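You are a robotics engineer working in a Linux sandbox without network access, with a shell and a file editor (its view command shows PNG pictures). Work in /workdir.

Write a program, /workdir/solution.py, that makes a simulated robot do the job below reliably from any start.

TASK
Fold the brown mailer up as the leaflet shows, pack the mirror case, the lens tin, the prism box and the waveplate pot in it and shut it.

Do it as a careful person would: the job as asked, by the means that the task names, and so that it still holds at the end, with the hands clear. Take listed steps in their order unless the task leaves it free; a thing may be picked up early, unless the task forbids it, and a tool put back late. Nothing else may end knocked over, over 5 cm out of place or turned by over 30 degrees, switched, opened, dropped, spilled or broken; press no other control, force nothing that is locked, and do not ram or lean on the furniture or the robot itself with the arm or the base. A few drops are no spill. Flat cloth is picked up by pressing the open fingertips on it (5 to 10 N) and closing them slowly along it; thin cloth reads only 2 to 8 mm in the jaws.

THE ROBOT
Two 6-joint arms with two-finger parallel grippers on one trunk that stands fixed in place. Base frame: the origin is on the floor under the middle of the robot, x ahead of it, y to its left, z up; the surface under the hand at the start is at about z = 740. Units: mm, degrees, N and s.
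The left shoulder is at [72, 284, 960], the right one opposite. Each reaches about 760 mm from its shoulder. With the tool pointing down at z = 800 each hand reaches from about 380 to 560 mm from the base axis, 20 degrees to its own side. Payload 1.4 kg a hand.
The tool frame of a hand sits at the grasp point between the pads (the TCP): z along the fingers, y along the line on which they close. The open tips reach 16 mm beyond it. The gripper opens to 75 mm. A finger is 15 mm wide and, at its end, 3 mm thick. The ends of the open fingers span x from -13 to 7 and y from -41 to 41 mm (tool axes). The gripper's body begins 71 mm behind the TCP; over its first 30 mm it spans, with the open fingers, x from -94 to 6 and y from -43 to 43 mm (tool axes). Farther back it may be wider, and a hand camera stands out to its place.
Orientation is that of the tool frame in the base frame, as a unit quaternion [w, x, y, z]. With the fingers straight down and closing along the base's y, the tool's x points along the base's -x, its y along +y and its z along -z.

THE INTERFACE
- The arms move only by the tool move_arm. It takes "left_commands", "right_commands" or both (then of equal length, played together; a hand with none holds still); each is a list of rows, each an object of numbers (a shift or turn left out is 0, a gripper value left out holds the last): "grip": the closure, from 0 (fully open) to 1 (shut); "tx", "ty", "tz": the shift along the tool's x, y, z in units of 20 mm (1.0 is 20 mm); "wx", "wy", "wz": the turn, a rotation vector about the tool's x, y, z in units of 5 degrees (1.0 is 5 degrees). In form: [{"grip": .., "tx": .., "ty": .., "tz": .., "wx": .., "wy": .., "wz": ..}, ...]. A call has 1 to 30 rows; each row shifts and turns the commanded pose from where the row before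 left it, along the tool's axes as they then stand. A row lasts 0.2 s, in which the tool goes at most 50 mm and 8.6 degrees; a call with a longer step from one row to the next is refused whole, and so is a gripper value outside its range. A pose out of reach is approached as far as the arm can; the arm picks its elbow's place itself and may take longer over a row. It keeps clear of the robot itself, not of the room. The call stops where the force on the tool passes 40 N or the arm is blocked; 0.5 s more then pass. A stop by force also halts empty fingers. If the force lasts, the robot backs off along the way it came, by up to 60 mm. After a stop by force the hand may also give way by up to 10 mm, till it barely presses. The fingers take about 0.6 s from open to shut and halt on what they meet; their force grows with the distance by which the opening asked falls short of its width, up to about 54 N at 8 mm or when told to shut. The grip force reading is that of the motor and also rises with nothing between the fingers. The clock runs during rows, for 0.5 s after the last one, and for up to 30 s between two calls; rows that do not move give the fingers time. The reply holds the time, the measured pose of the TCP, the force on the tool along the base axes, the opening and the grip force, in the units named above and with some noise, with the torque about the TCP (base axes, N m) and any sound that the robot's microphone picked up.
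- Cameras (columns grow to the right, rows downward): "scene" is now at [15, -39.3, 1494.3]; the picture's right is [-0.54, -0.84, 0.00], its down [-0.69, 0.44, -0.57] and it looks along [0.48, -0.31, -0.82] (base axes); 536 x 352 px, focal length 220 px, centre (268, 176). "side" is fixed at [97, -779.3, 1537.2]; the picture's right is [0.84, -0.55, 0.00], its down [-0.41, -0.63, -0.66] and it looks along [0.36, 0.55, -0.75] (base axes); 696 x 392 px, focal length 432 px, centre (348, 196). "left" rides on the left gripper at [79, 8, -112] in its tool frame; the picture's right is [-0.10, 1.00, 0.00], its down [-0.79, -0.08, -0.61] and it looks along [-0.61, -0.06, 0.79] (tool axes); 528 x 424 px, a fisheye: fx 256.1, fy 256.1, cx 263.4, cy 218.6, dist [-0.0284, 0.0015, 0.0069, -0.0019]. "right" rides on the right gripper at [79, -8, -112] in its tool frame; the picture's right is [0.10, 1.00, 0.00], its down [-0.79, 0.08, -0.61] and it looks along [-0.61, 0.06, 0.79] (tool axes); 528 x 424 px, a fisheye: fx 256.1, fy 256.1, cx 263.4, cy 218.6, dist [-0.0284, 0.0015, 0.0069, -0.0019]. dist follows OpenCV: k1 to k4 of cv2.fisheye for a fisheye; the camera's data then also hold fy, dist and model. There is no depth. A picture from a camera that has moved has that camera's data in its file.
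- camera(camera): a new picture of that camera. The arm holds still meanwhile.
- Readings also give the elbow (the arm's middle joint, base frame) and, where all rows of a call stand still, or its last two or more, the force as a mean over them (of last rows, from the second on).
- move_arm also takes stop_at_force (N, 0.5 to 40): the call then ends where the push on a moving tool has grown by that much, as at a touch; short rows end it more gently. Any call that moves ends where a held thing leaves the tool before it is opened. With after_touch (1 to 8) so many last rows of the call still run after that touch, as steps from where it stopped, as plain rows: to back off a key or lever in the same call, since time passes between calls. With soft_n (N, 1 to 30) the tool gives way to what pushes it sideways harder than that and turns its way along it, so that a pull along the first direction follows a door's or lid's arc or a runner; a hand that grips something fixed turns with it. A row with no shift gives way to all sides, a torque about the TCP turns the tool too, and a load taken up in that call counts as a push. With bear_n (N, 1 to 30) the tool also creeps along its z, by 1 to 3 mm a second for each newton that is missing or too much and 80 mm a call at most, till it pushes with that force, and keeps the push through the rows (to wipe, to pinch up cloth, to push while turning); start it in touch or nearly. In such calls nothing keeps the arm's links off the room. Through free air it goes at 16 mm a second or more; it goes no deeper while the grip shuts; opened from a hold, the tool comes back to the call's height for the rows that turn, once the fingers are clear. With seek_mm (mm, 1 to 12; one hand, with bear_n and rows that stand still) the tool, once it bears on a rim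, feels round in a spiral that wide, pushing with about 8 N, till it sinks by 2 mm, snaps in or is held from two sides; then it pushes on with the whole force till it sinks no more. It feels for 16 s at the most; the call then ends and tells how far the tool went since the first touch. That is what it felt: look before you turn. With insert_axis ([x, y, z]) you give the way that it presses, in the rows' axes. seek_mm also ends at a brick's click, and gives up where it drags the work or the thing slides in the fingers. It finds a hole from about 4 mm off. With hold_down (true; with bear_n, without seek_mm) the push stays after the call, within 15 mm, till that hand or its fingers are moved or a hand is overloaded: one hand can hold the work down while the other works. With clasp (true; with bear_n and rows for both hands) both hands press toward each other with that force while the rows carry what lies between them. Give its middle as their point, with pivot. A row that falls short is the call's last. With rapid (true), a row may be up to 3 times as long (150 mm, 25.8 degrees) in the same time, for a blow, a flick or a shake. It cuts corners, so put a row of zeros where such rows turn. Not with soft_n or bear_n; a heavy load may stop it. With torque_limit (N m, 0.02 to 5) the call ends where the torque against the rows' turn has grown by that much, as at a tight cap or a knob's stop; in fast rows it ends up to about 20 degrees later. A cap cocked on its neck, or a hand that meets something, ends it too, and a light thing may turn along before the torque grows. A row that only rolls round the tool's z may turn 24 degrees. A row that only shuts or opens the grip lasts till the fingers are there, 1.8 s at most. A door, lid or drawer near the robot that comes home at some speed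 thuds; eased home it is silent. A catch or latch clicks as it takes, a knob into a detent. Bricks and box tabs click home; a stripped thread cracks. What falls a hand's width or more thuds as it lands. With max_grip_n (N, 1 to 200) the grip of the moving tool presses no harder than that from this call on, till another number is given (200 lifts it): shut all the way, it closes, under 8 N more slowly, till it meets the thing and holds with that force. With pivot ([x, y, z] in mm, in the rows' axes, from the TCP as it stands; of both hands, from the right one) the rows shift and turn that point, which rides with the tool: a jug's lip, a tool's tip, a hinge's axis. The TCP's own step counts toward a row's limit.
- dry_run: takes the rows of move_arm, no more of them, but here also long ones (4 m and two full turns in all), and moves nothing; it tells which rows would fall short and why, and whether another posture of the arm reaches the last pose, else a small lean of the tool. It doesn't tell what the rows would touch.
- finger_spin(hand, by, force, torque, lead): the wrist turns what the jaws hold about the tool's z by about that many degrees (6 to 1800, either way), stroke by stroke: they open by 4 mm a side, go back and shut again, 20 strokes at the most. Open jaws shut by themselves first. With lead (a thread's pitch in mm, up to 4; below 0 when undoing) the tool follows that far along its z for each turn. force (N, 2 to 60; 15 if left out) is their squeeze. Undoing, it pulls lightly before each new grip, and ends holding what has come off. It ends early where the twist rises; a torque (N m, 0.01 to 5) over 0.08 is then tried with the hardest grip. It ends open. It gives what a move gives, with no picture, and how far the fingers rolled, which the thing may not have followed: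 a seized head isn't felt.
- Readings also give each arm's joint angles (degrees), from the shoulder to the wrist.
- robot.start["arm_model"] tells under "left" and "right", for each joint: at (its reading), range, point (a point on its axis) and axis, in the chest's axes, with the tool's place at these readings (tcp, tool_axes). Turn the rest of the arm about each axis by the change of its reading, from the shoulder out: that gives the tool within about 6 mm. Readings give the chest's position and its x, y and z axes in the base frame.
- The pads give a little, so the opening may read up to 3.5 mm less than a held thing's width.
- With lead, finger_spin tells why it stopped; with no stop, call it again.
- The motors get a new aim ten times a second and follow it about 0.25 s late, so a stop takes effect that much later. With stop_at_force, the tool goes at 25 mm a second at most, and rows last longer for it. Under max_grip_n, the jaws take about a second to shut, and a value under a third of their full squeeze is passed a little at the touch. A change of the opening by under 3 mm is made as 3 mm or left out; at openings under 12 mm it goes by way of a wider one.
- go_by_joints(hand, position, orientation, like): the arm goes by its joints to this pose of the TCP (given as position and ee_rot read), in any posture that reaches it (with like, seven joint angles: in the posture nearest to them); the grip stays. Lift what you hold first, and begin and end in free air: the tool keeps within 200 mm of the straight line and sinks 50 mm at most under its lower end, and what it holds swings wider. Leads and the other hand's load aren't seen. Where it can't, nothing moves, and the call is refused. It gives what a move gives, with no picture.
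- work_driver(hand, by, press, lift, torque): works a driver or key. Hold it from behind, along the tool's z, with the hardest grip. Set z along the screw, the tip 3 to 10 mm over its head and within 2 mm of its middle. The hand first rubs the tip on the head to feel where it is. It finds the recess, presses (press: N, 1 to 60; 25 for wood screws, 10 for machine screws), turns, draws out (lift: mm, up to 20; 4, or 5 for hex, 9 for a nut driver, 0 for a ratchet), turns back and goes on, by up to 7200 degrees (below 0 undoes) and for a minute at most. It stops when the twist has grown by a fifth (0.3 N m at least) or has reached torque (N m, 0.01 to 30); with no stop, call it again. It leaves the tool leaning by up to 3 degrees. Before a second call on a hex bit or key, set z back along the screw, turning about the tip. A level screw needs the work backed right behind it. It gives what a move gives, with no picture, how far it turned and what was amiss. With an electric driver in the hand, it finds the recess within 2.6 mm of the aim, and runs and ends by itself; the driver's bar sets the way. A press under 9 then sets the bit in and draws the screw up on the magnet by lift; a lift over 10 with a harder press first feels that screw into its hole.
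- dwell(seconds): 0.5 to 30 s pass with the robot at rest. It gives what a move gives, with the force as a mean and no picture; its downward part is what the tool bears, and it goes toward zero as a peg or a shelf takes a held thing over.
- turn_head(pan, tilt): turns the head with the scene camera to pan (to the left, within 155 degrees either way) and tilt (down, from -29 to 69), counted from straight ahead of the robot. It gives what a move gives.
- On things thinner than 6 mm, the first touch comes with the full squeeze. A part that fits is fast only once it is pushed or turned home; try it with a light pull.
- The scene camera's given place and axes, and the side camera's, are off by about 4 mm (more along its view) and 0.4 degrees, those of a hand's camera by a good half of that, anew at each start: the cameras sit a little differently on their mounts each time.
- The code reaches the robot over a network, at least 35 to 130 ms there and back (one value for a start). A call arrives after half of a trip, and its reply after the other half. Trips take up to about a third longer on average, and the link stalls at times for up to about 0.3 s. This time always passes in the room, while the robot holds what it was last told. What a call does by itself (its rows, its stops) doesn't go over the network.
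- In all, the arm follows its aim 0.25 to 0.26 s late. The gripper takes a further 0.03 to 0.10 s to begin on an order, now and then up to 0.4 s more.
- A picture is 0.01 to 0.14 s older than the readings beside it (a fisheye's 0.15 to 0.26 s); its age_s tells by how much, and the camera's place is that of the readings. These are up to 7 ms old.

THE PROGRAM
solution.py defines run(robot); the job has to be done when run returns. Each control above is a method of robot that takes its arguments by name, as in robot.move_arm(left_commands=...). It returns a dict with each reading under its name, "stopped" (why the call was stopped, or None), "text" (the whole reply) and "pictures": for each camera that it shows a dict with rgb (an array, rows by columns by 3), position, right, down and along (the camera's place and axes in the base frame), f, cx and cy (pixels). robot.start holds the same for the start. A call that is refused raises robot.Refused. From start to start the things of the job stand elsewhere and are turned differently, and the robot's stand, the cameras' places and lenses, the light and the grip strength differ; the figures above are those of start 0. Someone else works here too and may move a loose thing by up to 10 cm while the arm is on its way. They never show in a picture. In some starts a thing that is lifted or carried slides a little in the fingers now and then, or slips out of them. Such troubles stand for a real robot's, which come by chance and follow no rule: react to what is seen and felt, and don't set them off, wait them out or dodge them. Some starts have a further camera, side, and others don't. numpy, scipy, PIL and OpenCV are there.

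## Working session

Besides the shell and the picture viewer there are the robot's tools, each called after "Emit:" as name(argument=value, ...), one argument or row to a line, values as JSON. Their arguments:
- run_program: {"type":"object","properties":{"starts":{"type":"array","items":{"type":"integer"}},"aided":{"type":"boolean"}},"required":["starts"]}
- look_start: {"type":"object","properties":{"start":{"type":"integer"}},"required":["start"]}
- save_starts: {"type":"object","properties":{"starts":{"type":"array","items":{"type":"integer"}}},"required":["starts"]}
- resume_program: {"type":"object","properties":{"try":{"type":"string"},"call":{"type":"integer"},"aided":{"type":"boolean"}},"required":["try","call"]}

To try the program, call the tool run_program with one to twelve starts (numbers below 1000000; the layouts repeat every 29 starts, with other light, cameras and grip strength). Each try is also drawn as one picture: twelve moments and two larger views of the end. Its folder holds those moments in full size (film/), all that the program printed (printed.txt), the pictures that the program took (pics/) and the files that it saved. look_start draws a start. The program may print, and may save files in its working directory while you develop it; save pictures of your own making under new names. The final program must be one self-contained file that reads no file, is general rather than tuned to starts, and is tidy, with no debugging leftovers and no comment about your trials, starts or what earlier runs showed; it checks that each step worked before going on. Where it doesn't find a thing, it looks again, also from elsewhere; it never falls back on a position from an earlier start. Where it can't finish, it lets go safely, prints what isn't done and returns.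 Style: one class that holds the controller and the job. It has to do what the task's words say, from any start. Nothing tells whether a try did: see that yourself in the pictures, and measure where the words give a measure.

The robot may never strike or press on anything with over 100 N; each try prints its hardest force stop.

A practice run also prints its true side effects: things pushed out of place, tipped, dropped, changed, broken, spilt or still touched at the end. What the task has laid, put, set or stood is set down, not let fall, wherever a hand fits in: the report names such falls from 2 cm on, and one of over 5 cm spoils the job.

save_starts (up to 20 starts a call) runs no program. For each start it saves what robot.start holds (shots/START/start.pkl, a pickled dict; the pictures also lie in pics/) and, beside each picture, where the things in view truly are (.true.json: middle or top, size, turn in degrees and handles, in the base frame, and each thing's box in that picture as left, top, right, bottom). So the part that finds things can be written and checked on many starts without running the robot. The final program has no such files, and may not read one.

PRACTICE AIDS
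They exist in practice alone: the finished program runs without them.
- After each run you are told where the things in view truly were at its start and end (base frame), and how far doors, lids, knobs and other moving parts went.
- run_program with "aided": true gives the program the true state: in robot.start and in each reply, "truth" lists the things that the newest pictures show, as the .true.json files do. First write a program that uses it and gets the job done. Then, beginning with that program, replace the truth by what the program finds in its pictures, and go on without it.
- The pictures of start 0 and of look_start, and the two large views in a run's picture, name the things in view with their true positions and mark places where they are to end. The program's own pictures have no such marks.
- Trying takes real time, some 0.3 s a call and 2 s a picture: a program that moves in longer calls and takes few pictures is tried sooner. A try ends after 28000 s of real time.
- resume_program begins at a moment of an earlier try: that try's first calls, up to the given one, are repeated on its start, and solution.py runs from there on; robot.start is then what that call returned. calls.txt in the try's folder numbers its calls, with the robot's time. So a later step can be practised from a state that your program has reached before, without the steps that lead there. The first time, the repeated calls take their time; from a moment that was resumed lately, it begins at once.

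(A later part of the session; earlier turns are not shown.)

```bash
cd /workdir && cat src/c_fold.py
```

```text
    # ------------------------------------------------------------------ holding the mailer

    def assign(self, worker):
        """Mirrors the waypoints for this hand to work on its own side. Gives it and the holding hand."""
        self.side = SIDE[worker]
        return worker, OTHER[worker]

    def hold(self, hand, point, axes, force, **spreads):
        """Pins the mailer to the table with shut fingertips, and looks whether it still lies as it did."""
        for _ in range(3):
            self.swing({hand: aim((*point[:2], 125), axes, width=0)})
            self.move({hand: [aim(np.add(point, (0, 0, 12)), axes)]})
            self.move({hand: [aim(point, axes), aim(point, axes, (0, 0, -force))]}, mm=5)
            before = self.mailer, self.angles
            if self.locate(place=6, **spreads) and abs(self.miss(hand)[2]) < 10:
                self.mailer, self.angles = before     # measured without the arm's shadow
                return
            self.rise(hand, height=125)
        raise RuntimeError('the mailer cannot be held down')

    def rise(self, *hands, height=110.):
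        """Takes the load off the fingertips and lifts them straight up."""
        paths = {}
        for hand in hands:
            tool = self.true_chain(hand, self.arms[hand].joints)[0]
            x, y, z = apply(tool, (0, 0, TIP))
            paths[hand] = [aim((x, y, level), tool[:3, :3]) for level in (z + 3, max(TABLE + height, z + 3))]
        self.move(paths, WORLD)

    def pinching(self, height=35., force=(0, 0, 0), width=0., y=-67.):
        """The waypoint of the hand that holds the mailer by its front wall."""
        return aim((self.grip, y, height), lean(0, -10, -1), force, width)

    def pinch(self, hand, grip):
        """Takes the front wall between the fingers, at an X."""
        self.release()
        self.assign(OTHER[hand])
        self.grip = grip
        for _ in range(3):
            self.locate(back_wall=5, front_wall=3, lid=2)
            self.swing({hand: self.pinching(102, width=44, y=-72)})
            self.move({hand: [self.pinching(width=44)]})
            self.move({hand: [self.pinching()]}, still=3)
            self.note('pinch', hand)
            self.holder = hand
            if .8 < self.now[hand + '_width'] < 4.5 and abs(self.miss(hand)[2]) < 10:
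                return
            self.unpinch()
        raise RuntimeError('the front wall does not come between the fingers')

    def unpinch(self):
        hand, self.holder = self.holder, None
        self.move({hand: [self.pinching()]})
        self.move({hand: [self.pinching(width=30)]}, still=2)
        self.move({hand: [self.pinching(102, width=30)]})

    def release(self):
        hand = self.holder
        if hand:
            self.unpinch()
            self.withdraw(hand)

    def take_hold(self, worker):
        """Pins the mailer by its front wall with the other hand, for this hand to work on its side."""
        holder = OTHER[worker]
        for _ in range(3):
            if not self.lies_at(UPRIGHT + (5, 0, 0), 22, 7):
                self.carry(holder, UPRIGHT + (10, 0, 0))
            elif self.holder == holder:
                return
            self.pinch(holder, -68)
            self.move({holder: [self.pinching(force=(0, 0, -15))]})
            if self.locate(place=4, back_wall=3, front_wall=2):
                return
        raise RuntimeError('the mailer does not stay where it is held')

    def lies_at(self, goal, mm, degrees):
        return np.hypot(*self.mailer[:2, 3] - goal[:2]) < mm and abs(wrap(goal[2] - yaw_of(self.mailer))) < degrees

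    def withdraw(self, hand):
        """Takes a hand that is above the mailer over to its own side."""
        self.swing({hand: aim((SIDE[hand] * self.side * 230, -60, 150), lean(90))})

    def carry(self, hand, goal):
        """Slides the mailer by its front wall to a place [x, y, yaw], and lets go of it."""
        if self.holder != hand:
            self.pinch(hand, -36)
        start = np.r_[self.mailer[:2, 3], yaw_of(self.mailer)]
        change = np.r_[goal[:2] - start[:2], wrap(goal[2] - start[2])]
        mirror = np.diag([self.side, 1., 1., 1.])
        path = [self.in_base(self.pinching(), flat(*start + change * share) @ mirror) for share in np.linspace(0, 1, 9)]
        self.move({hand: path}, WORLD, mm=20, degrees=4, still=1)
        self.mailer = flat(*goal)
        self.release()

    # ------------------------------------------------------------------ folding

    def lift_front_edge(self, worker, holder):
        """Presses a pad against the flat blank's front edge and lifts all up to the back wall. Tells whether it held."""
        def holding(pull=0.):
            return aim((-10, 105, 5), lean(0, 0, 25), (0, -pull, -17))

        def lifting(angle, push=0., lift=0., radius=195.4, down=0.):
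            point, normal, along = swept((-35, 66.4, 1.5), (0, -1, 0), angle, radius)
            return aim(point, lean(0, 0, angle / 2 - 14), lift * normal - push * along - (0, 0, down), 30, -15)

        self.swing({worker: aim((-35, -150, 70), lean(0, 0, -10), width=30)})
        self.move({worker: [lifting(4, radius=204)]})
        # A first small lift leaves the edge a little off the table, so that the pad sits deeper for the second.
        for angles in ((1, 3, 8), (1, 3, 8, 16, 24, 33)):
            self.move({worker: [lifting(0, radius=201), lifting(0, radius=201, down=4), lifting(0, 4, down=6),
                                lifting(0, 8, down=5)], holder: [holding()] * 3 + [holding(4)]}, mm=4, still=1)
            self.note('edge', worker)
            for angle in angles:
                self.move({worker: [lifting(angle, 8, min(1.8, .3 + angle / 8))]}, mm=3 + angle / 4)
                if self.miss(worker)[1] > 20:
                    self.note('slipped', worker)
                    self.move({worker: [lifting(angle + 8)], holder: [holding()]})
                    return False
            self.note('lift', worker)
            self.move({worker: [lifting(.7 * angle, 6, 1), lifting(.4 * angle, 4, .5), lifting(.27 * angle, 2),
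                                lifting(.27 * angle, radius=203)], holder: [holding(3), holding()]}, mm=12)
        self.move({worker: [lifting(9, radius=220)]})
        return True

    @staticmethod
    def front_wall(angle, radius, slant, push):
        point, normal, _ = swept((25, -66.4, 1.5), (0, -1, 0), angle, radius, 4)
        return aim(point, lean(0, 0, slant), push * normal, 0)

    def loosen_walls(self, worker):
        """Creases the back and front walls a little, so that fingertips fit under both ends of the blank."""
        if self.angles.get('front wall', 0) > 14:
            return
        worker, holder = self.assign(worker)
        self.hold(holder, (-10, 105, 5), lean(0, 0, 25), 17)
        if not any(self.lift_front_edge(worker, holder) for _ in range(4)):
            raise RuntimeError('the front edge slips off the fingertip')
        self.move({worker: [aim((25, y, z), lean(0, 0, -52), width=0) for y, z in ((-160, 35), (-145, 7), (-114, 7))]}, mm=12)
        self.move({holder: [aim((x, y, z), lean(0, 0, slant), (0, 0, -press)) for x, y, z, slant, press in (
            (-10, 105, 7, 25, 0), (-10, 105, 40, 25, 0), (-45, 10, 40, 10, 0), (-45, 10, 18, 10, 0))]})
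        self.move({holder: [aim((-45, 10, 5), lean(0, 0, 10), (0, 0, -press)) for press in (0, 19)]}, mm=5)
        self.note('floor held', holder, worker)
        self.move({worker: [self.front_wall(*row) for row in ((30, 50, -55, 3), (50, 50, -53, 4.5), (70, 52, -50, 5))]}, mm=10)
        self.note('hook', worker)
        if np.linalg.norm(self.miss(worker)[1:]) > 14:
            raise RuntimeError('the fingertip is not under the front wall')
        self.move({worker: [self.front_wall(50, 52, -52, 1.5), self.front_wall(25, 55, -55, 0), self.front_wall(20, 95, -55, 0)]},
                  mm=15)
        self.rise(holder, height=60)
        self.rise(worker, height=90)

    def fold_back_wall(self, holder):
        """Overfolds the back wall, with the lid on it, so that it springs back to upright."""
        holder, worker = self.assign(holder)

        def pushing(angle, radius, slant, push, inward=0.):
            point, normal, along = swept((0, 66.4, 1.5), (0, 1, 0), angle, radius, 4)
            return aim(point, lean(0, min(0, angle / 3.5 - 20), slant), push * normal - inward * along, 0)

        self.swing({worker: aim((0, 340, 80), lean(0, -20, 45))})
        self.hold(holder, (-30, -15, 5), lean(0, 0, -38), 17, front_wall=10, back_wall=8)
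        self.move({worker: [aim((0, y, z), lean(0, -18, 52)) for y, z in ((335, 25), (330, 11), (303, 11))]}, mm=12)
        self.move({worker: [pushing(*row) for row in (
            (12, 236, 55, .6), (22, 232, 55, 1), (35, 228, 57, 1.2), (50, 215, 60, 1.2), (65, 190, 60, 1.4),
            (75, 130, 55, 1.9), (82, 50, 48, 4), (100, 50, 38, 5), (120, 50, 30, 5), (130, 50, 25, 5, 1))]}, mm=17)
        self.note('BW 130', worker)
        self.move({holder: [aim((-30, y, z), lean(0, 0, slant)) for y, z, slant in (
            (-15, 6, -38), (-25, 22, -40), (-140, 95, -45), (-260, 120, -35))]}, mm=25)
        self.move({worker: [pushing(142, 50, 20, 7, 1.5), pushing(152, 50, 18, 8, 1.5)]}, mm=12)
        self.call('dwell', seconds=20)
        self.note('BW max', worker)
        self.move({worker: [pushing(*row) for row in (
            (140, 50, 20, 4, 1), (120, 50, 30, 2.5, 1), (100, 50, 35, 1), (85, 50, 45, 0), (65, 62, 50, 0))]}, mm=15)
        self.move({worker: [aim((0, 190, 80), lean(0, 0, 40))]})
        self.note('BW rest')

    def fold_front_wall(self, worker):
        """Overfolds the front wall, so that it springs back to upright."""
        worker, holder = self.assign(worker)
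        self.hold(holder, (-45, 6, 5), lean(0, 0, 5), 19, back_wall=3)
        self.swing({worker: aim((25, -165, 70), lean(0, 0, -52), width=0)})
        self.move({worker: [aim((25, y, 9), lean(0, 0, -52)) for y in (-145, -115)]}, mm=20)
        self.move({worker: [self.front_wall(*row) for row in (
            (35, 52, -55, 3), (60, 52, -52, 5), (90, 54, -46, 5), (120, 54, -46, 5), (150, 54, -48, 8))]}, mm=12)
        self.call('dwell', seconds=20)
        self.note('FW max', worker, holder)
        self.move({worker: [self.front_wall(130, 54, -46, 3), self.front_wall(100, 54, -46, 1.5), self.front_wall(70, 54, -46, 0),
                            aim((60, -200, 130), lean(0, 0, -35))]}, mm=15)
        self.rise(holder, height=110)
        self.home()
        self.note('FW rest')

    def fold_ears(self, worker):
        """Overfolds the two ears of one side, so that they spring back to square."""
        def pushing(end, angle, heading, x, y, behind, push=1.5):
            along, normal = polar(angle) * (1, -end), polar(angle)[::-1] * (-1, -end)
            point = (104.8, end * 66.4) + 45 * along - behind * normal
            return aim((*point, 26), lean(heading, x, y), (*push * normal, 0), 0)

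        self.take_hold(worker)
        self.swing({worker: aim((215, 60, 110), lean(50, 36, 5), width=0)})
        self.move({worker: [aim((200, 110, 50), lean(50, 36, 5)), pushing(1, -38, 54, 36, 6, 7, 0)]})
        self.move({worker: [pushing(1, *row) for row in (
            (0, 51, 38, 0, 7), (30, 49, 37, 0, 8), (60, 36, 37, -10, 9), (90, 35, 35, -15, 9),
            (125, 20, 24, -20, 8), (148, 16, 22, -26, 7))]}, mm=12)
        self.call('dwell', seconds=10)
        self.note('back ear', worker)
        self.move({worker: [pushing(1, 125, 20, 24, -20, 8, .7), pushing(1, 95, 35, 35, -15, 9, 0),
                            pushing(1, 70, 36, 37, -10, 9, 0), aim((200, -10, 90), lean(35, 25, -10))]}, mm=20)
        self.move({worker: [aim((150, -105, 90), lean(30, 5, -14)), pushing(-1, -38, 30, 5, -14, 8, 0)]})
        self.move({worker: [pushing(-1, *row) for row in (
            (0, 36, 3, -15, 6), (45, 35, 14, -14, 7), (90, 35, 20, 0, 9), (125, 30, 20, 7, 8),
            (146, 27, 20, 9, 7))]}, mm=12)
        self.call('dwell', seconds=10)
        self.note('front ear', worker)
        self.move({worker: [pushing(-1, 125, 30, 20, 7, 8, .7), pushing(-1, 95, 35, 20, 0, 9, 0),
                            pushing(-1, 70, 35, 18, -5, 9, 0), aim((200, -30, 120), lean(45, 10, 0))]}, mm=20)

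    @staticmethod
    def rolling(point, x, y, width=0., force=(0, 0, 0)):
        """A waypoint for the inner fingertip of a hand that straddles a side wall."""
        return aim(point, lean(90, x, y), force, width, width / 2)

    def outer_wall(self, angle, radius, x, y, push):
        point, normal, _ = swept((108.2, -10, 1.5), (1, 0, 0), angle, radius, 4)
        return self.rolling(point, x, y, 0, push * normal)

    def raise_side(self, worker):
        """Tips the mailer up by its front wall, slips a fingertip under a side flap and raises that."""
        holder = OTHER[worker]
        self.take_hold(worker)
        self.swing({worker: self.rolling((275, -22, 70), 52, -5)})
        self.move({holder: [self.pinching(), self.pinching(62, y=-63)],
                   worker: [self.rolling((265, -22, z), 52, -5) for z in (30, 8.5)]}, mm=15, still=1)
        self.move({worker: [self.rolling((233, -22, 8.5), 52, -5)],
                   holder: [self.pinching(62, (.7, 0, 0), y=-63)]}, mm=12)
        self.note('under', worker, holder)
        self.move({holder: [self.pinching(force=(1.5, 0, 0)), self.pinching(force=(1.5, 0, -16))],
                   worker: [self.outer_wall(12, 122, 52, -5, .8)]}, mm=8)
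        self.note('down', worker, holder)
        self.move({worker: [self.outer_wall(*row, 1.3) for row in (
            (25, 120, 50, -5), (45, 117, 42, -10), (70, 110, 30, -15), (88, 105, 20, -20))]}, mm=12)
        self.note('O up', worker)
        self.move({worker: [self.outer_wall(70, 112, 30, -15, .6), self.outer_wall(45, 120, 42, -10, 0),
                            self.rolling((250, 0, 120), 40, 0)]}, mm=20)

    def square_back_wall(self, worker):
        """Nudges the lid forward by its wing till the back wall is upright; friction in the crease keeps it so."""
        def behind(x, y, push=0.):
            return aim((x, y, 112), lean(90, 42, -6), (0, -push, 0), 0)

        self.take_hold(worker)
        self.swing({worker: behind(235, 20)})
        self.move({worker: [behind(215, 60), behind(190, 122), behind(128, 122)]})
        self.move({worker: [behind(128, 70, .5)]}, mm=10, still=3)
        self.note('nudge', worker)
        self.move({worker: [behind(128, 80), behind(128, 100)]}, mm=4)
        self.move({worker: [behind(200, 100), behind(240, 20)]}, mm=25)

    def roll_side(self, worker):
        """Stands an outer wall up, rolls the inner wall over the ears and pulls its tabs into their slots."""
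        def topping(angle, behind, width, push):
            point, normal, _ = swept((108.2, -3, 64.5), (1, 0, 0), angle, 33, behind)
            return self.rolling(point, 20, -20, width, push * normal)

        def lowering(angle, slant, radius, push, margin):
            point, normal, _ = swept((101.4, -3, 64.5), (1, 0, 0), angle, radius, 1.5)
            return self.rolling(point, slant, -20, (110 + margin - point[0]) / polar(slant)[0], (0, 0, push * normal[2]))

        def squeezing(height, pull=0., width=None, x=104.8):
            return aim((x, -3, height), lean(90, 0, -20), (0, 0, -pull), width)

        if worker in self.locked:
            return
        self.take_hold(worker)
        self.clicks = 0
        self.swing({worker: self.rolling((275, -15, 80), 48, -8)})
        self.move({worker: [self.outer_wall(15, 150, 48, -8, 0), self.outer_wall(24, 115, 46, -10, 0)]})
        self.move({worker: [self.outer_wall(*row) for row in (
            (55, 108, 38, -12, .8), (72, 102, 30, -15, 1.4), (89, 96, 20, -20, 1.8))]}, mm=12)
        self.move({worker: [topping(*row) for row in (
            (100, 4, 0, 3.5), (120, 4, 30, 4), (145, 3.5, 56, 4), (165, 3, 56, 4), (182, 2, 56, 4))]}, mm=6, still=1)
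        self.note('T', worker)
        self.move({worker: [lowering(*row) for row in (
            (200, 17, 35, 4, 5), (220, 10, 42, 3, 4), (235, 5, 52, 2, 4), (242, 0, 59, 1, 4))]}, mm=5, still=1)
        self.note('I', worker)
        self.move({worker: [squeezing(14, 0, 24, 98)]}, still=2)
        # The fingers have to slide down the outer wall while they take the inner one along, so the squeeze must be mild.
        width = 7.5
        for _ in range(10):
            self.move({worker: [squeezing(17, 0, width)]}, still=6)
            squeeze = self.now[worker + '_finger_force']
            self.note(f'pinch {squeeze}', worker)
            self.move({worker: [squeezing(*row) for row in ((14, 5), (12, 9), (10, 13), (8, 18))]}, mm=1, still=2)
            self.note('drag', worker)
            self.move({worker: [squeezing(13), squeezing(13, 0, 22)]}, still=3)
            if self.clicks > 1:
                break
            width = np.clip(width + (.6 if squeeze > 24 else -1.1), 3, 9.3)
        self.move({worker: [aim((104.8, -35, 110), lean(90, 0, -20))]})
        if self.clicks:
            self.angles.update({f'{worker} outer wall': 90, f'{worker} wall top': 85, f'{worker} inner wall': 95,
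                                'back wall': 89, 'front wall': 90})
            self.locked.append(worker)
        self.withdraw(worker)

    def straighten(self):
        """Brings the box back to the table's middle if it has strayed, and lets go of its front wall."""
        if self.holder or not self.lies_at(UPRIGHT, 16, 5):
            self.carry(self.holder or self.first, UPRIGHT)
            self.locate(lid=4, left_wing=5, right_wing=5)

    def hold_wall(self, holder):
        """Pins the mailer by the top of a side wall, clear of the lid's way."""
        self.hold(holder, (-105.5, -5, 68), lean(90, -30, -5), 26, lid=2)

    def fold_wing(self, worker):
        """Overfolds a wing of the upright lid, so that it springs back to just past square."""
        def pushing(angle, heading, x, y, push, behind=4.):
            cos, sin = polar(angle)
            point = (96.6 + 36 * cos + behind * sin, 68 - 2.5 * push * cos - 36 * sin + behind * cos, 111)
            return aim(point, lean(heading, x, y), (-push * sin, -push * cos, 0), 0)

        self.straighten()
        worker, holder = self.assign(worker)
        if self.packed:
            self.hold_wall(holder)
        else:
            self.hold(holder, (-42, -24, 5), lean(0, -14, -4), 19, lid=2)
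        self.swing({worker: aim((215, 20, 120), lean(65, 45, 0), width=0)})
        self.move({worker: [aim((180, 88, 114), lean(65, 50, 8)), pushing(-20, 65, 50, 10, 0)]})
        self.move({worker: [pushing(*row) for row in (
            (0, 65, 50, 12, 2.5), (30, 65, 50, 14, 4), (60, 60, 50, 12, 4), (90, 55, 48, 5, 4),
            (120, 40, 48, -3, 4), (150, 22, 46, -18, 4), (168, 13, 40, -33, 4.2, 3))]}, mm=8)
        self.call('dwell', seconds=8)
        self.note('wing max', worker)
        self.move({worker: [pushing(150, 22, 46, -18, 2.5), pushing(120, 40, 48, -3, .8), pushing(85, 55, 48, 5, 0),
                            aim((200, -10, 130), lean(60, 40, 0))]}, mm=15)
        self.rise(holder, height=130)
        self.withdraw(holder)

    def fold_tuck(self, worker):
        """Takes the tuck flap by its faces and folds it, while the lid bends back out of the way."""
        def gripping(lid, tuck, width, depth=33., pull=0.):
            hinge, normal, _ = swept((20, 68, 64.5), (0, 1, 0), 90 + lid, 129.6)
            point = swept(hinge, (0, 1, 0), 90 + lid + tuck, depth)[0]
            return aim(point, turn(lid + tuck) @ lean(180, 45), -pull * normal, width)

        self.straighten()
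        worker, holder = self.assign(worker)
        self.hold_wall(holder)
        above = gripping(0, 0, 60, 80)
        self.swing({worker: aim((200, 0, 250), lean(130, 40, 0), width=60)})
        self.move({worker: [above, gripping(0, 0, 60)]})
        self.move({worker: [gripping(0, 0, 0)]}, still=3)
        self.note('tuck grip', worker)
        self.move({worker: [gripping(-.41 * tuck, tuck, 0, pull=3) for tuck in (15, 40, 65, 90, 110)]}, mm=10, degrees=4,
                  still=3)
        self.note('tuck max', worker)
        self.move({worker: [gripping(-35, 85, 0, pull=1.5), gripping(-22, 60, 0)]}, mm=10)
        self.move({worker: [gripping(-22, 60, 40)]}, still=2)
        self.move({worker: [gripping(-22, 60, 40, 85), aim((220, 20, 230), lean(130, 40, 0))]})
        self.rise(holder, height=130)
        self.home()

    def shut_lid(self, worker):
        """Draws the lid down with one fingertip, while the other keeps the tuck flap folded till it is inside."""
        def hooking(lid, inset, out, tilt, width, push=0., behind=1.5, squeeze=0.):
            point, normal, along = swept((0, 68, 64.5), (0, 1, 0), 90 + lid, 129.6 - inset, behind)
            axes = turn(tilt) @ lean(180, out)
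            return aim(point - 7 * axes[:, 0], axes, push * normal - squeeze * along, width, -width / 2)

        def spanning(lid, tuck, push, squeeze):
            ahead, below = 42 * polar(tuck)
            rise = np.degrees(np.arcsin(below / 52))
            return hooking(lid, 52 * polar(rise)[0] - ahead, 25, lid - 90 + rise, 52, push, squeeze=squeeze)

        self.straighten()
        worker, holder = self.assign(worker)
        self.hold_wall(holder)
        self.swing({worker: aim((200, 60, 280), lean(150, 40, 0), width=75)})
        self.move({worker: [hooking(-22, -45, 45, 0, 75, behind=12), hooking(-22, 12, 45, 0, 75, behind=12)]})
        self.guide({worker: [hooking(*row) for row in (
            (-5, 16, 40, 0, 75, 1), (20, 16, 32, -5, 75, 1.8), (46, 15, 27, -12, 75, 1.8), (46, 15, 27, -12, 52, 1.8))]
            + [spanning(*row) for row in (
                (47, 75, 1.5, 2.5), (49, 95, 1.2, 4), (52, 110, 1.2, 5), (62, 112, 1.2, 5), (71, 108, 1.5, 5))]},
            (0, 1, 1), mm=8, degrees=4)
        for row in ((75, 46, 25, 14, 56, 2.5), (79, 46, 25, 0, 75, 2.8), (87, 46, 25, -5, 75, 4)):
            self.move({worker: [hooking(*row)]}, mm=8, degrees=4)
            self.note('hooking', worker)
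        self.rise(worker, height=140)
        self.press_lid(worker)
        self.rise(holder, height=130)
        self.home()

    def press_lid(self, worker):
        def pressing(y, height, force=0.):
            return aim((0, y, height), lean(150, 15, -5), (0, 0, -force), 0)

        self.swing({worker: pressing(-40, 160)})
        self.move({worker: [pressing(-45, 100, 3), pressing(-50, 68, 5), pressing(-50, 68, 8)]}, mm=8, still=2)
        self.note('pressed', worker)
        self.rise(worker, height=140)
```

```bash
cd /workdir && sed -n 1,185p src/b_arm.py
```

```text
class MailerPacker:
    """Drives the two arms and does the job. A step that cannot be done raises a RuntimeError."""

    def __init__(self, robot):
        self.robot = robot
        self.now = robot.start
        self.arms = {hand: self.new_arm(hand) for hand in HANDS}
        self.mailer = flat(420, 0, 0)   # the mailer frame in the base frame
        self.angles = {}          # how far the mailer's creases are folded
        self.eye_error = np.zeros(6)   # how the scene camera sits off its given pose
        self.side = 1             # -1 while waypoints are mirrored, for the mailer's other side
        self.views = []           # where the hand cameras stood over the flat blank
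        self.lies = []            # the places [x, y, yaw] at which the flat blank has lain
        self.things = {}          # the places [x, y, yaw] of the things that are not packed yet
        self.parked = {}          # where things have been set aside
        self.locked = []          # the sides whose tabs have clicked home
        self.packed = []
        self.table = None         # the bare part of the table's map
        self.clutter = []         # spots that look like card but are not the mailer
        self.first = 'right'      # the hand at the blank's front while it lies sideways
        self.holder = None        # the hand that holds the mailer by its front wall
        self.grip = 0.            # the X at which that hand has the wall
        self.carrying = None      # the hand that carries a thing, the thing, where it lay and the hand's pitch
        self.clicks = 0
        for hand in HANDS:
            self.resync(hand)

    # ------------------------------------------------------------------ arms

    def new_arm(self, hand):
        model = self.now['arm_model'][hand]
        chest = pose(self.now['chest position'], np.array(self.now['chest axes']).T)
        axes = unit(np.array(model['axis'])[JOINTS] @ chest[:3, :3].T)
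        cross = np.cross(np.eye(3), axes[:, None])
        tool = pose(model['tcp'], Rotation.from_matrix(np.array(model['tool_axes']).T).as_matrix())
        return SimpleNamespace(zero=np.array(model['at'])[JOINTS], limits=np.array(model['range'])[JOINTS],
                               points=apply(chest, np.array(model['point'])[JOINTS]), axes=axes,
                               cross=cross, tool=chest @ tool, errors=ERROR_MEAN.copy(), width=75.)

    def chain(self, hand, joints):
        """The tool's pose as the robot reads it at these joints, and the joints' points and axes."""
        arm = self.arms[hand]
        angles = np.radians(joints - arm.zero)[:, None, None]
        turns = np.eye(3) + np.sin(angles) * arm.cross + (1 - np.cos(angles)) * (arm.cross @ arm.cross)
        axes, place, points, directions = np.eye(3), np.zeros(3), np.zeros((6, 3)), np.zeros((6, 3))
        for i in range(6):
            points[i], directions[i] = axes @ arm.points[i] + place, axes @ arm.axes[i]
            axes = axes @ turns[i]
            place = points[i] - axes @ arm.points[i]
        return pose(place, axes) @ arm.tool, points, directions

    def true_chain(self, hand, joints, errors=None):
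        """The same for the true tool, which the errors of the readings put elsewhere."""
        arm = self.arms[hand]
        errors = arm.errors if errors is None else errors
        tool, points, directions = self.chain(hand, joints + errors[:6])
        lever = apply(tool, (-30, 0, -150)) - points[2:4]
        weight = .015 * (lever[:, 1] * directions[2:4, 0] - lever[:, 0] * directions[2:4, 1])
        sag = np.r_[0, 0, -errors[8:10] * weight, 0, 0]
        tool, points, directions = self.chain(hand, joints + errors[:6] + sag)
        tilt = turn(*errors[6:8])
        foot = pose(arm.points[0] - tilt @ arm.points[0] + errors[16:], tilt)
        return foot @ tool, apply(foot, points), directions @ tilt.T

    def safe_range(self, hand):
        """The lowest and highest readings of the joints that keep off their stops, which misread joints meet early."""
        arm = self.arms[hand]
        low, high = arm.limits.T + np.maximum(7 - np.outer((1, -1), arm.errors[:6]), 1.5) * ((1,), (-1,))
        low[2] = 30
        return low, high

    def solve(self, hand, target, joints, chain=None):
        """The joints nearest to a pose of the tool, and by how much the fingertips miss it."""
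        low, high = self.arms[hand].limits.T if chain else self.safe_range(hand)
        chain = chain or self.true_chain
        for _ in range(30):
            tool, points, directions = chain(hand, joints)
            tip = apply(tool, (0, 0, TIP))
            miss = np.r_[apply(target, (0, 0, TIP)) - tip, turn_of(target[:3, :3] @ tool[:3, :3].T) / 2]
            slopes = np.r_[np.radians(np.cross(directions, tip - points).T), directions.T / 2]
            free = np.ones(6)
            for _ in range(2):
                usable = slopes * free
                step = np.linalg.solve(usable.T @ usable + .002 * np.eye(6), usable.T @ miss)
                free *= ~((joints <= low) & (step < 0) | (joints >= high) & (step > 0))
            if np.abs(step).max() < .01:
                break
            joints = np.clip(joints + step * min(1, 15 / np.abs(step).max()), low, high)
        return joints, np.linalg.norm(miss)

    def posture(self, hand, target):
        """Solves for a pose of the tool from the arm's usual posture, wherever the arm is now."""
        away = apply(target, (-44, 0, -190))[:2] - self.arms[hand].points[0][:2]
        bearing = np.degrees(np.arctan2(away[1], away[0]))
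        pitch = np.degrees(np.arctan2(target[:2, 2] @ unit(away), -target[2, 2]))
        rest = turn(z=-bearing) @ turn(*pitch * polar(bearing + 90)) @ target[:3, :3]
        roll = np.clip(np.degrees(np.arctan2(rest[1, 0], -rest[0, 0])), -115, 115)
        return self.solve(hand, target, np.array([SIDE[hand] * bearing, 25, 95, 55, 90, SIDE[hand] * roll]))

    def read_tool(self, hand):
        w, x, y, z = self.now[hand + '_ee_rot']
        return pose(self.now[hand + '_position'], Rotation.from_quat([x, y, z, w]).as_matrix())

    def read_joints(self, hand):
        joints = np.array(self.now[hand + '_joint angles'])[JOINTS]
        return self.solve(hand, self.read_tool(hand), joints, self.chain)[0]

    def tool(self, hand):
        """The true pose of the tool in the base frame."""
        joints = self.read_joints(hand)
        strain = self.solve(hand, self.arms[hand].command, joints, self.chain)[0] - joints
        return self.true_chain(hand, joints - FLEX * strain)[0]

    def tip(self, hand):
        """The point between the fingertips in the mailer frame."""
        return apply(inverse(self.work()) @ self.tool(hand), (0, 0, TIP))

    def miss(self, hand):
        """How far the fingertips are from their last waypoint, in the mailer frame."""
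        wanted = self.true_chain(hand, self.arms[hand].joints)[0]
        return self.tip(hand) - apply(inverse(self.work()) @ wanted, (0, 0, TIP))

    def work(self):
        """The mailer frame, mirrored to the side that is being worked on."""
        return self.mailer @ np.diag([self.side, 1., 1., 1.])

    def resync(self, hand):
        """Takes where the arm has got to as its command, as the robot does after a stop."""
        arm = self.arms[hand]
        arm.command, arm.joints = self.read_tool(hand), self.read_joints(hand)
        arm.force, arm.slack = np.zeros(3), np.zeros(6)

    def call(self, name, **arguments):
        try:
            reply = getattr(self.robot, name)(**arguments)
        except self.robot.Refused as refusal:
            raise RuntimeError(f'{name} was refused: {refusal}') from refusal
        if 'left_position' in reply:
            self.now = reply
        self.clicks += ' '.join(re.findall(r'heard: (.*)', reply['text'])).count('click')
        return reply

    def in_base(self, point, frame=None):
        """A waypoint of a frame, by default the mailer's, in the base frame."""
        frame = self.work() if frame is None else frame
        mirror = np.diag([1., np.sign(np.linalg.det(frame)), 1., 1.])
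        return SimpleNamespace(pose=frame @ point.pose @ mirror, force=frame[:3, :3] @ point.force, width=point.width)

    def move(self, paths, frame=None, mm=35., degrees=6., still=0):
        """Takes hands through their waypoints together, in straight lines, by so many mm and degrees a row at most.

        Waypoints are in the mailer frame unless another is given.
        """
        count = max(map(len, paths.values()))
        routes = {}
        for hand, path in paths.items():
            arm = self.arms[hand]
            routes[hand] = route = [SimpleNamespace(pose=self.true_chain(hand, arm.joints)[0], force=arm.force, width=arm.width)]
            for point in path + path[-1:] * (count - len(path)):
                route.append(self.in_base(point, frame))
                route[-1].width = route[-2].width if point.width is None else point.width
        steps = {hand: [(self.arms[hand].joints,)] for hand in paths}
        for leg in range(count):
            legs = {hand: route[leg:leg + 2] for hand, route in routes.items()}
            size = max(max(np.linalg.norm(b.pose[:3, 3] - a.pose[:3, 3]) / mm, np.linalg.norm(b.force - a.force) / 3,
                           np.linalg.norm(turn_of(inverse(a.pose) @ b.pose)) / degrees) for a, b in legs.values())
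            for hand, (a, b) in legs.items():
                for share in np.linspace(0, 1, int(size - 1e-3) + 2)[1:]:
                    step = blend(a, b, share)
                    joints, miss = self.solve(hand, step.pose, steps[hand][-1][0])
                    if miss > 6:
                        raise RuntimeError(f'the {hand} hand cannot reach {step.pose[:3, 3].round()}')
                    steps[hand].append((joints, step.force, step.width))
        self.send({hand: [self.command(hand, *step) for step in route[1:] + route[-1:] * still]
                   for hand, route in steps.items()})

    def spheres(self, hand, joints):
        """Spheres [x, y, z, radius] that together hold an arm at these joints."""
        tool, points, directions = self.true_chain(hand, joints)
        half = self.arms[hand].width / 2
        housing = points[4] + 64 * directions[4] * np.sign(directions[4] @ (points[4] - points[5]))
        wrist, palm, camera, bracket, *fingers = apply(tool, [
            (-44, 0, -200), (-44, 0, -95), (84, 0, -116), (0, 0, -120),
            (-30, -half - 10, -60), (-30, half + 10, -60), (0, -half, 8), (0, half, 8)])
```

```bash
cd /workdir && cat src/f_job.py src/d_see.py
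```

```text
    # ------------------------------------------------------------------ laying the blank out

    def calibrate(self, views):
        """Learns the errors of the arms and of the scene camera from views of the flat blank."""
        self.lies.append([*self.mailer[:2, 3], yaw_of(self.mailer)])
        middle, known = apply(self.mailer, MIDDLE), len(self.views)
        start = self.mailer
        for hand in HANDS:
            out = -SIDE[hand]
            for x, y, z, heading, ahead, outward in views:
                point = (x, out * y + .5 * middle[1], z)
                heading = out * heading + .5 * np.degrees(np.arctan2(middle[1], 400))
                self.swing({hand: aim(point, lean(heading, ahead, out * outward), width=75)}, WORLD, still=2)
                self.view_blank(hand)
            self.home(hand)
        self.mailer = start
        self.locate()
        stayed = np.abs(self.mailer - start)[:2, 3].max() < 4 and abs(yaw_of(inverse(start) @ self.mailer)) < 1
        worked = stayed and all(sum(view[0] == hand for view in self.views[known:]) > 1 for hand in HANDS)
        if not worked:
            del self.views[known:]
        self.fit_arms()
        if not worked:
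            raise RuntimeError('the hand cameras have not seen the blank lie still')
        self.mailer = self.placed
        self.eye_error += self.fit_mailer(*self.glance(), self.mailer, {}, {'camera': 1}).eye

    def stroke(self, goal):
        """Plans as much of the way to a lie as two fingertips can slide the blank: their tracks on the table."""
        start = np.r_[apply(self.mailer, MIDDLE)[:2], yaw_of(self.mailer)]
        end = np.r_[apply(flat(*goal), MIDDLE)[:2], start[2] + wrap(goal[2] - start[2])]
        spots = np.array([(x, y, CARD + 1) for x in range(-220, 221, 20) for y in range(-110, 301, 20)
                          if abs(x) < (85 if y > 115 else 230 if abs(y) < 50 else 145)]) - MIDDLE
        apart = np.linalg.norm(spots[:, None] - spots, axis=-1)
        for share in (1, .7, .5, .35, .2):
            lies = np.linspace(start, start + share * (end - start), 6)
            tracks = np.array([apply(flat(*lie), spots) for lie in lies])
            strain = {}
            for hand in HANDS:
                distances = self.facing(hand, tracks)[1]
                fits = ((tracks[..., 0] > 305) & (distances > 245) & (distances < 535)).all(0)
                strain[hand] = np.where(fits, np.maximum(distances.max(0) - 430, 0), np.inf)
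            clear = (tracks[:, :, None, 1] - tracks[:, None, :, 1]).min(0) > 180
            merit = np.where(clear & (apart > 250), np.minimum(apart, 330) - .5 * (strain['left'][:, None] + strain['right']), -np.inf)
            if merit.max() > -np.inf:
                pair = np.unravel_index(merit.argmax(), merit.shape)
                return {hand: tracks[:, spot] for hand, spot in zip(HANDS, pair)}, flat(*lies[-1]) @ pose(np.negative(MIDDLE))
        raise RuntimeError('the mailer is out of reach')

    def slide(self, goal, press=6.):
        """Presses two fingertips on the flat blank and slides it toward a lie."""
        def touching(hand, point, height=0., force=(0, 0, 0)):
            bearing, distance = self.facing(hand, point)
            return aim(point + (0, 0, height), turn(z=bearing) @ lean(0, -np.clip((distance - 380) / 5, 0, 30)), force, 0)

        tracks, frame = self.stroke(goal)
        paths = {hand: [touching(hand, point, 0, (.5 * press + .4) * along - (0, 0, press))
                        for point, along in zip(track, unit(np.gradient(track, axis=0)))] for hand, track in tracks.items()}
        self.swing({hand: touching(hand, track[0], 90) for hand, track in tracks.items()}, WORLD)
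        self.move({hand: [touching(hand, track[0], 12)] for hand, track in tracks.items()}, WORLD)
        self.move({hand: [touching(hand, track[0]), touching(hand, track[0], 0, (0, 0, -press)), paths[hand][0]]
                   for hand, track in tracks.items()}, WORLD, mm=5)
        self.move({hand: path[1:-1] for hand, path in paths.items()}, WORLD, mm=12)
        self.guide({hand: path[-1:] for hand, path in paths.items()}, (1, 1, 0), WORLD, mm=12)
        self.move({hand: [touching(hand, track[-1], 0, (0, 0, -press))] for hand, track in tracks.items()}, WORLD)
        self.rise(*HANDS, height=90)
        self.mailer = frame
        self.home()
        self.locate(place=25)

    def find_blank(self):
        """Finds the flat blank, learns from it and chooses to which side its lid is to point."""
        self.survey()
        self.calibrate(FIRST_VIEWS)
        self.first = min(HANDS, key=lambda hand: abs(wrap(SIDEWAYS[hand][2] - yaw_of(self.mailer))))

    def clear_table(self):
        """Sets aside the things that are in the way of the folding or hard to reach."""
        self.find_things()
        self.table = self.bare_table()
        for attempt in range(8):
            crowded = self.crowded(SIDEWAYS[self.first])
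            waiting = [name for name in self.things if not self.is_ready(name, crowded)]
            if waiting:
                self.set_aside(waiting[attempt % len(waiting)], crowded)
                self.find_things()

    def lay_out(self):
        """Slides the blank to the table's middle, with its lid to one side."""
        for _ in range(6):
            if self.lies_at(SIDEWAYS[self.first], 14, 4.5):
                self.calibrate(SECOND_VIEWS)
                return
            self.slide(SIDEWAYS[self.first])

    # ------------------------------------------------------------------ checks

    def blank_is_known(self):
        self.locate(place=25)
        return bool(self.views)

    def table_is_clear(self):
        self.locate(place=25)
        crowded = self.crowded(SIDEWAYS[self.first])
        return len(self.things) == len(THINGS) and all(self.is_ready(name, crowded) for name in self.things)

    def blank_is_laid_out(self):
        self.locate()
        return self.lies_at(SIDEWAYS[self.first], 20, 6)

    def walls_are_loose(self, _):
        self.locate(*[creases(front_wall=front, back_wall=back) for front, back in ((28, 8), (5, 8), (0, 0))],
                    place=6, front_wall=6, back_wall=2)
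        return self.angles['front wall'] > 14

    def back_wall_stands(self, _):
        self.locate(*[creases(back_wall=angle, left_back_ear=-angle / 9, right_back_ear=-angle / 9) for angle in (86, 50, 8)],
                    front_wall=5, back_wall=10, lid=3)
        return self.angles['back wall'] > 78

    def front_wall_stands(self, _):
        self.locate(*[creases(front_wall=angle, left_front_ear=-angle / 9, right_front_ear=-angle / 9) for angle in (87, 55, 20)],
                    front_wall=10, back_wall=5, lid=2)
        return self.angles['front wall'] > 74

    def ears_are_in(self, worker):
        ears = f'{worker} front ear', f'{worker} back ear'
        self.locate(dict.fromkeys(ears, 90), dict.fromkeys(ears, 0), place=6, back_wall=5)
        return self.angles[ears[1]] > 45

    def side_is_raised(self, worker):
        wall = f'{worker} outer wall'
        self.locate({wall: 40}, {wall: 0}, place=6, back_wall=3, **{wall: 8})
        return self.angles[wall] > 26

    def back_wall_is_square(self, _):
        self.locate(creases(back_wall=88), {}, place=4, back_wall=5)
        return self.angles['back wall'] > 85

    def side_is_locked(self, worker):
        panels = [f'{worker} {name}' for name in ('outer wall', 'wall top', 'inner wall')]
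        self.locate(*[dict(zip(panels, angles)) for angles in ((90, 85, 95), (45, 50, 25), (40, 0, 0))], place=6, lid=2)
        return worker in self.locked and self.angles[panels[0]] > 80

    def wing_is_folded(self, worker):
        wing = f'{worker} wing'
        self.locate(*[{wing: angle} for angle in (102, 60, 5)], lid=4, **{wing: 10})
        return self.angles[wing] > 94

    def flap_is_folded(self, _):
        self.locate(creases(lid=-15, tuck_flap=55), {}, lid=6, tuck_flap=10)
        return self.angles['tuck flap'] > 35

    def is_packed(self, name):
        """A thing that has been taken over the box is packed if it is seen in there, or else nowhere outside."""
        if name not in self.look_inside():
            self.find_things()
        self.home()
        self.locate(lid=3, tuck_flap=3, left_wing=6, right_wing=6)
        return name in self.packed

    def is_shut(self, worker):
        """From the head a lid that is half open looks like a shut one, so a hand looks from the side."""
        outcomes = [creases(lid=lid, tuck_flap=tuck) for lid, tuck in ((90, 90), (75, 97), (47, 67), (-10, 55))]
        self.locate(*outcomes, lid=4, tuck_flap=5)
        self.assign(worker)
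        self.swing({worker: aim((210, 40, 160), lean(90, 45), width=75)}, still=2)
        self.locate(*outcomes, hand=worker, place=4, lid=8, tuck_flap=5)
        self.home(worker)
        return self.angles['lid'] > 86

    # ------------------------------------------------------------------ the job

    def steps(self):
        """The steps in their order: what each is for, its action, its check and what both are given."""
        first, second = self.first, OTHER[self.first]
        return [
            ('find the blank', self.find_blank, self.blank_is_known),
            ('clear the table', self.clear_table, self.table_is_clear),
            ('lay the blank out', self.lay_out, self.blank_is_laid_out),
            ('loosen the walls', self.loosen_walls, self.walls_are_loose, first),
            ('stand the back wall up', self.fold_back_wall, self.back_wall_stands, first),
            ('stand the front wall up', self.fold_front_wall, self.front_wall_stands, first),
            *[(f'fold the {hand} ears in', self.fold_ears, self.ears_are_in, hand) for hand in (first, second)],
            *[(f'raise the {hand} side', self.raise_side, self.side_is_raised, hand) for hand in (second, first)],
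            ('square the back wall', self.square_back_wall, self.back_wall_is_square, first),
            *[(f'roll the {hand} side in', self.roll_side, self.side_is_locked, hand) for hand in (first, second)],
            *[(f'fold the {hand} wing', self.fold_wing, self.wing_is_folded, hand) for hand in (first, second)],
            ('fold the tuck flap', self.fold_tuck, self.flap_is_folded, second),
            *[(f'pack the {name}', self.put_in, self.is_packed, name) for name in SLOTS],
            ('shut the lid', self.shut_lid, self.is_shut, 'left'),
        ]

    def retreat(self):
        """Sets down what is carried, lets go of the mailer, draws the fingers out of it and takes both hands home."""
        with suppress(RuntimeError):
            if self.carrying:
                self.take_back()
        self.carrying = self.holder = None
        for hand in HANDS:
            tool, width = self.true_chain(hand, self.arms[hand].joints)[0], self.now[hand + '_width']
            width = min(75, width + 20) if width > .8 else 0
            with suppress(RuntimeError):
                self.move({hand: [aim(apply(tool, (0, 0, TIP - 2)), tool[:3, :3], width=width)]}, WORLD, still=2)
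                self.move({hand: [aim(apply(tool, (0, 0, TIP - 60)), tool[:3, :3])]}, WORLD, mm=15)
            with suppress(RuntimeError):
                self.rise(hand, height=120)
        self.home()

    def attempt(self, purpose, action, check, *arguments):
        """Tries a step once, and tells whether it has worked. After a mishap it frees the hands and looks again."""
        try:
            action(*arguments)
            return check(*arguments)
        except RuntimeError as mishap:
            print(f'Trying to {purpose}: {mishap}')
            self.note(f'MISHAP {purpose}: {mishap}')
        self.retreat()
        check(*arguments)
        return False

    def do_job(self):
        for number in range(len(self.steps())):
            step = self.steps()[number]
            try:
                if not any(self.attempt(*step) for _ in range(TRIES)):
                    raise RuntimeError(f'I could not {step[0]}')
            except RuntimeError as trouble:
                with suppress(RuntimeError):
                    self.retreat()
                print(f'Stopped: {trouble}. Not done:', '; '.join(step[0] for step in self.steps()[number:]))
                return
        print('The mailer is folded, packed and shut.')

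    # ------------------------------------------------------------------ the scene camera

    def glance(self):
        """A picture from the scene camera, with the camera's true pose."""
        picture = self.call('camera', camera='scene')['pictures']['scene']
        return picture, camera_pose(picture) @ shift(self.eye_error)

    def hidden(self, camera, low, shape, step):
        """The part of a top view of the table that the robot hides."""
        mask = np.zeros(shape, np.uint8)
        from_head = camera[2, 3] > TABLE + 500
        mask[:, :max(0, int(((cast(camera, TRUNK_EDGE) if from_head else TRUNK_EDGE)[0] - low[0]) / step))] = 1
        for hand in HANDS if from_head else ():
            for *point, radius in self.spheres(hand, self.read_joints(hand)):
                scale = (camera[2, 3] - TABLE) / (camera[2, 3] - point[2])
                middle = ((cast(camera, np.array(point)) - low) / step).round().astype(int)
                cv2.circle(mask, middle.tolist(), int((radius + 12) * scale / step), 1, -1)
        return mask > 0

    def card_view(self, picture, camera, low, size, step):
        """A top view of how much each spot looks like brown card, and where it shows either card or table.

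        Card in shade is less brown, so each spot is compared with the card next to it.
        """
        image = top_view(picture, camera, low, size, step)
        light = image.mean(-1)
        seen = (light > 12) & ~self.hidden(camera, low, light.shape, step)
        warmth = (image[..., 0] - image[..., 2]) / (image[..., 0] + image[..., 2])
        lit = seen & (light > .6 * np.percentile(light[seen], 70))
        rough = warmth - np.percentile(warmth[lit], 30)
        table = lit & ~grow(blur(rough, 4 / step) > .1, 12 / step) & (rough > -.1)
        local = [blur(values * table, 50 / step) / (blur(table, 50 / step) + 1e-6) for values in (warmth, light)]
        warmth -= local[0]
        usual = np.median(warmth[lit & (warmth > .1)])
        smooth = blur(warmth, 2 / step)
        nearby = cv2.dilate(smooth * seen, np.ones((int(14 / step) | 1,) * 2))
        card = np.clip(warmth / np.clip(nearby, .5 * usual, usual), ~grow(smooth < .35 * usual, 6 / step), 1)
        for x, y, radius in self.clutter + [(*place[:2], 45) for place in self.things.values()]:
            rows, columns = np.ogrid[:len(seen), :len(seen[0])]
            seen &= np.hypot(low[0] + step * columns - x, low[1] + step * rows - y) > radius
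        dark = blur(light, 2 / step) < .66 * local[1]
        return card, seen & ~grow(dark & ~grow(card > .6, 3 / step), 3 / step)

    @staticmethod
    def silhouette(camera, frame, angles, low, shape, step):
        """The mailer as the camera sees it against the table, in a top view."""
        mask = np.zeros((shape[0] * 3, shape[1] * 3), np.uint8)
        for corners in panel_corners(angles):
            fill(mask, (cast(camera, apply(frame, corners)) - low) / step * 3 + 1, 255)
        return cv2.resize(mask, shape[::-1], interpolation=cv2.INTER_AREA) / np.float32(255)

    def search_mailer(self, picture, camera, angles, yaws):
        """The mailer's rough frame, anywhere on the table, at one of these yaws."""
        low, step = np.array([-200., -900.]), 6.
        card, seen = self.card_view(picture, camera, low, (1300, 1800), step)
        evidence, middle, best = ((2 * card - 1) * seen).astype(np.float32), apply(self.mailer, MIDDLE)[:2], []
        for yaw in yaws:
            frame = flat(*middle, yaw) @ pose(np.negative(MIDDLE))
            template = self.silhouette(camera, frame, angles, middle - 390, (130, 130), step)
            _, score, _, corner = cv2.minMaxLoc(cv2.matchTemplate(evidence, template, cv2.TM_CCORR))
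            best.append((score, *(frame[:2, 3] + low + np.multiply(corner, step) + 390 - middle), yaw))
        return flat(*max(best)[1:])

    def fit_mailer(self, picture, camera, mailer, angles, spreads):
        """Fits the mailer's silhouette from a frame and angles on. spreads names what may change: creases,
        'place' or the 'camera'. The result tells how much of the outline agrees with the card that is seen.
        """
        step, low = 2., mailer[:2, 3] + 40 * mailer[:2, 1] - 380
        card, seen = self.card_view(picture, camera, low, (760, 760), step)
        measured = [name for name in spreads if name in PANELS]
        spread = np.r_[np.full(3, spreads.get('place', 0.)), np.multiply((4, 4, 6, .4, .4, .4), spreads.get('camera', 0.)),
                       [spreads[name] for name in measured], 1]
        nudges = np.r_[1, 1, .4, 1, 1, 3, .08, .08, .3, [.4 if name in ('back wall', 'lid') else 1.5 for name in measured], 0]
        free = np.flatnonzero(spread)

        def state(values):
            changed = {name: angles.get(name, 0) + value for name, value in zip(measured, values[9:])}
            return mailer @ shift([*values[:2], 0, 0, 0, values[2]]), {**angles, **changed}

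        def drawn(values):
            frame, folds = state(values)
            return self.silhouette(camera, inverse(camera @ shift(values[3:9]) @ inverse(camera)) @ frame, folds,
                                   low, card.shape, step)

        def missed(values, sigma):
            model = drawn(values)
            edge = np.hypot(*np.gradient(blur(model, 1), step))
            return model, edge, blur((card - blur(model, 1) - values[-1] * edge) * seen, sigma)

        def cost(values, miss, limit):
            return limit ** 2 * np.arctan((miss / limit) ** 2).sum() + ((values[free] / spread[free]) ** 2).sum()

        values = np.zeros(len(spread))
        for sigma, limit in [(8, 1), (8, 1), (5, .5), (5, .5), (3, .3), (2, .3), (1.5, .2), (1, .2), (1, .2)]:
            model, edge, miss = missed(values, sigma)
            changes = [(drawn(values + nudges * (np.arange(len(values)) == i)) - model) / nudges[i] for i in free[:-1]]
            slopes = np.array([blur(blur(change, 1) * seen, sigma) for change in changes] + [blur(edge * seen, sigma)])
            slopes, prior = slopes.reshape(len(free), -1), 1 / spread[free] ** 2
            weighted = slopes / (1 + (miss.ravel() / limit) ** 4)
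            stride = np.zeros(len(values))
            stride[free] = np.linalg.solve(weighted @ slopes.T + np.diag(prior), weighted @ miss.ravel() - prior * values[free])
            values = min((values + share * stride for share in (0, .3, 1, 1.8)),
                         key=lambda tried: cost(tried, missed(tried, sigma)[2], limit))
        model = drawn(values) > .5
        wrong = (model != (card > .5)) & seen
        rim = grow(model, 5) & grow(~model, 5) & seen
        return SimpleNamespace(state=state(values), eye=values[3:9], agrees=1 - wrong[rim].mean(), wrong=wrong.sum())

    def locate(self, *outcomes, hand=None, **spreads):
        """Finds the mailer again, with the scene camera or a hand's, and tells whether it lies where it did.

        The outcomes are sets of angles that its creases may have by now. The spreads name the
        creases to be measured, with how many degrees they may be off those.
        """
        spreads = {'place': 10, **creases(**spreads)}
        guesses = [{**self.angles, **outcome} for outcome in outcomes or [{}]]
        for _ in range(2):
            picture, camera = self.look(hand) if hand else self.glance()
            fits = [self.fit_mailer(picture, camera, self.mailer, angles, spreads) for angles in guesses]
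            if max(fit.agrees for fit in fits) < .86:
                yaws = yaw_of(self.mailer) + np.arange(-40, 41, 4)
                fits += [self.fit_mailer(picture, camera, self.search_mailer(picture, camera, angles, yaws), angles, spreads)
                         for angles in guesses]
            fit = min(fits, key=lambda fit: fit.wrong)
            self.report(fits, fit, spreads)
            if fit.agrees > .7:
                change = inverse(self.mailer) @ fit.state[0]
                self.mailer, self.angles = fit.state
                return np.hypot(*change[:2, 3]) < 14 and abs(yaw_of(change)) < 5
        raise RuntimeError('the mailer is not to be seen as it should be')

    def survey(self):
        """Finds the flat blank, and what else on the table looks like card."""
        self.call('turn_head', pan=0, tilt=60)
        self.home()
        picture, camera = self.glance()
        self.mailer = self.search_mailer(picture, camera, {}, range(0, 360, 4))
        self.locate(place=20)
        card, seen = self.card_view(picture, camera, MAP_LOW, MAP_SIZE, MAP_STEP)
        blank = grow(self.silhouette(camera, self.mailer, {}, MAP_LOW, card.shape, MAP_STEP) > 0, 12 / MAP_STEP)
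        count, patches = cv2.connectedComponents(((card > .5) & seen & ~blank).astype(np.uint8))
        for patch in range(1, count):
            (x, y), radius = cv2.minEnclosingCircle(np.argwhere(patches == patch)[:, ::-1].astype(np.float32))
            x, y = MAP_LOW + MAP_STEP * np.array([x, y])
            if x > 600 and abs(y) < 450 and radius > 3:
                self.clutter.append((x, y, MAP_STEP * radius + 8))
```

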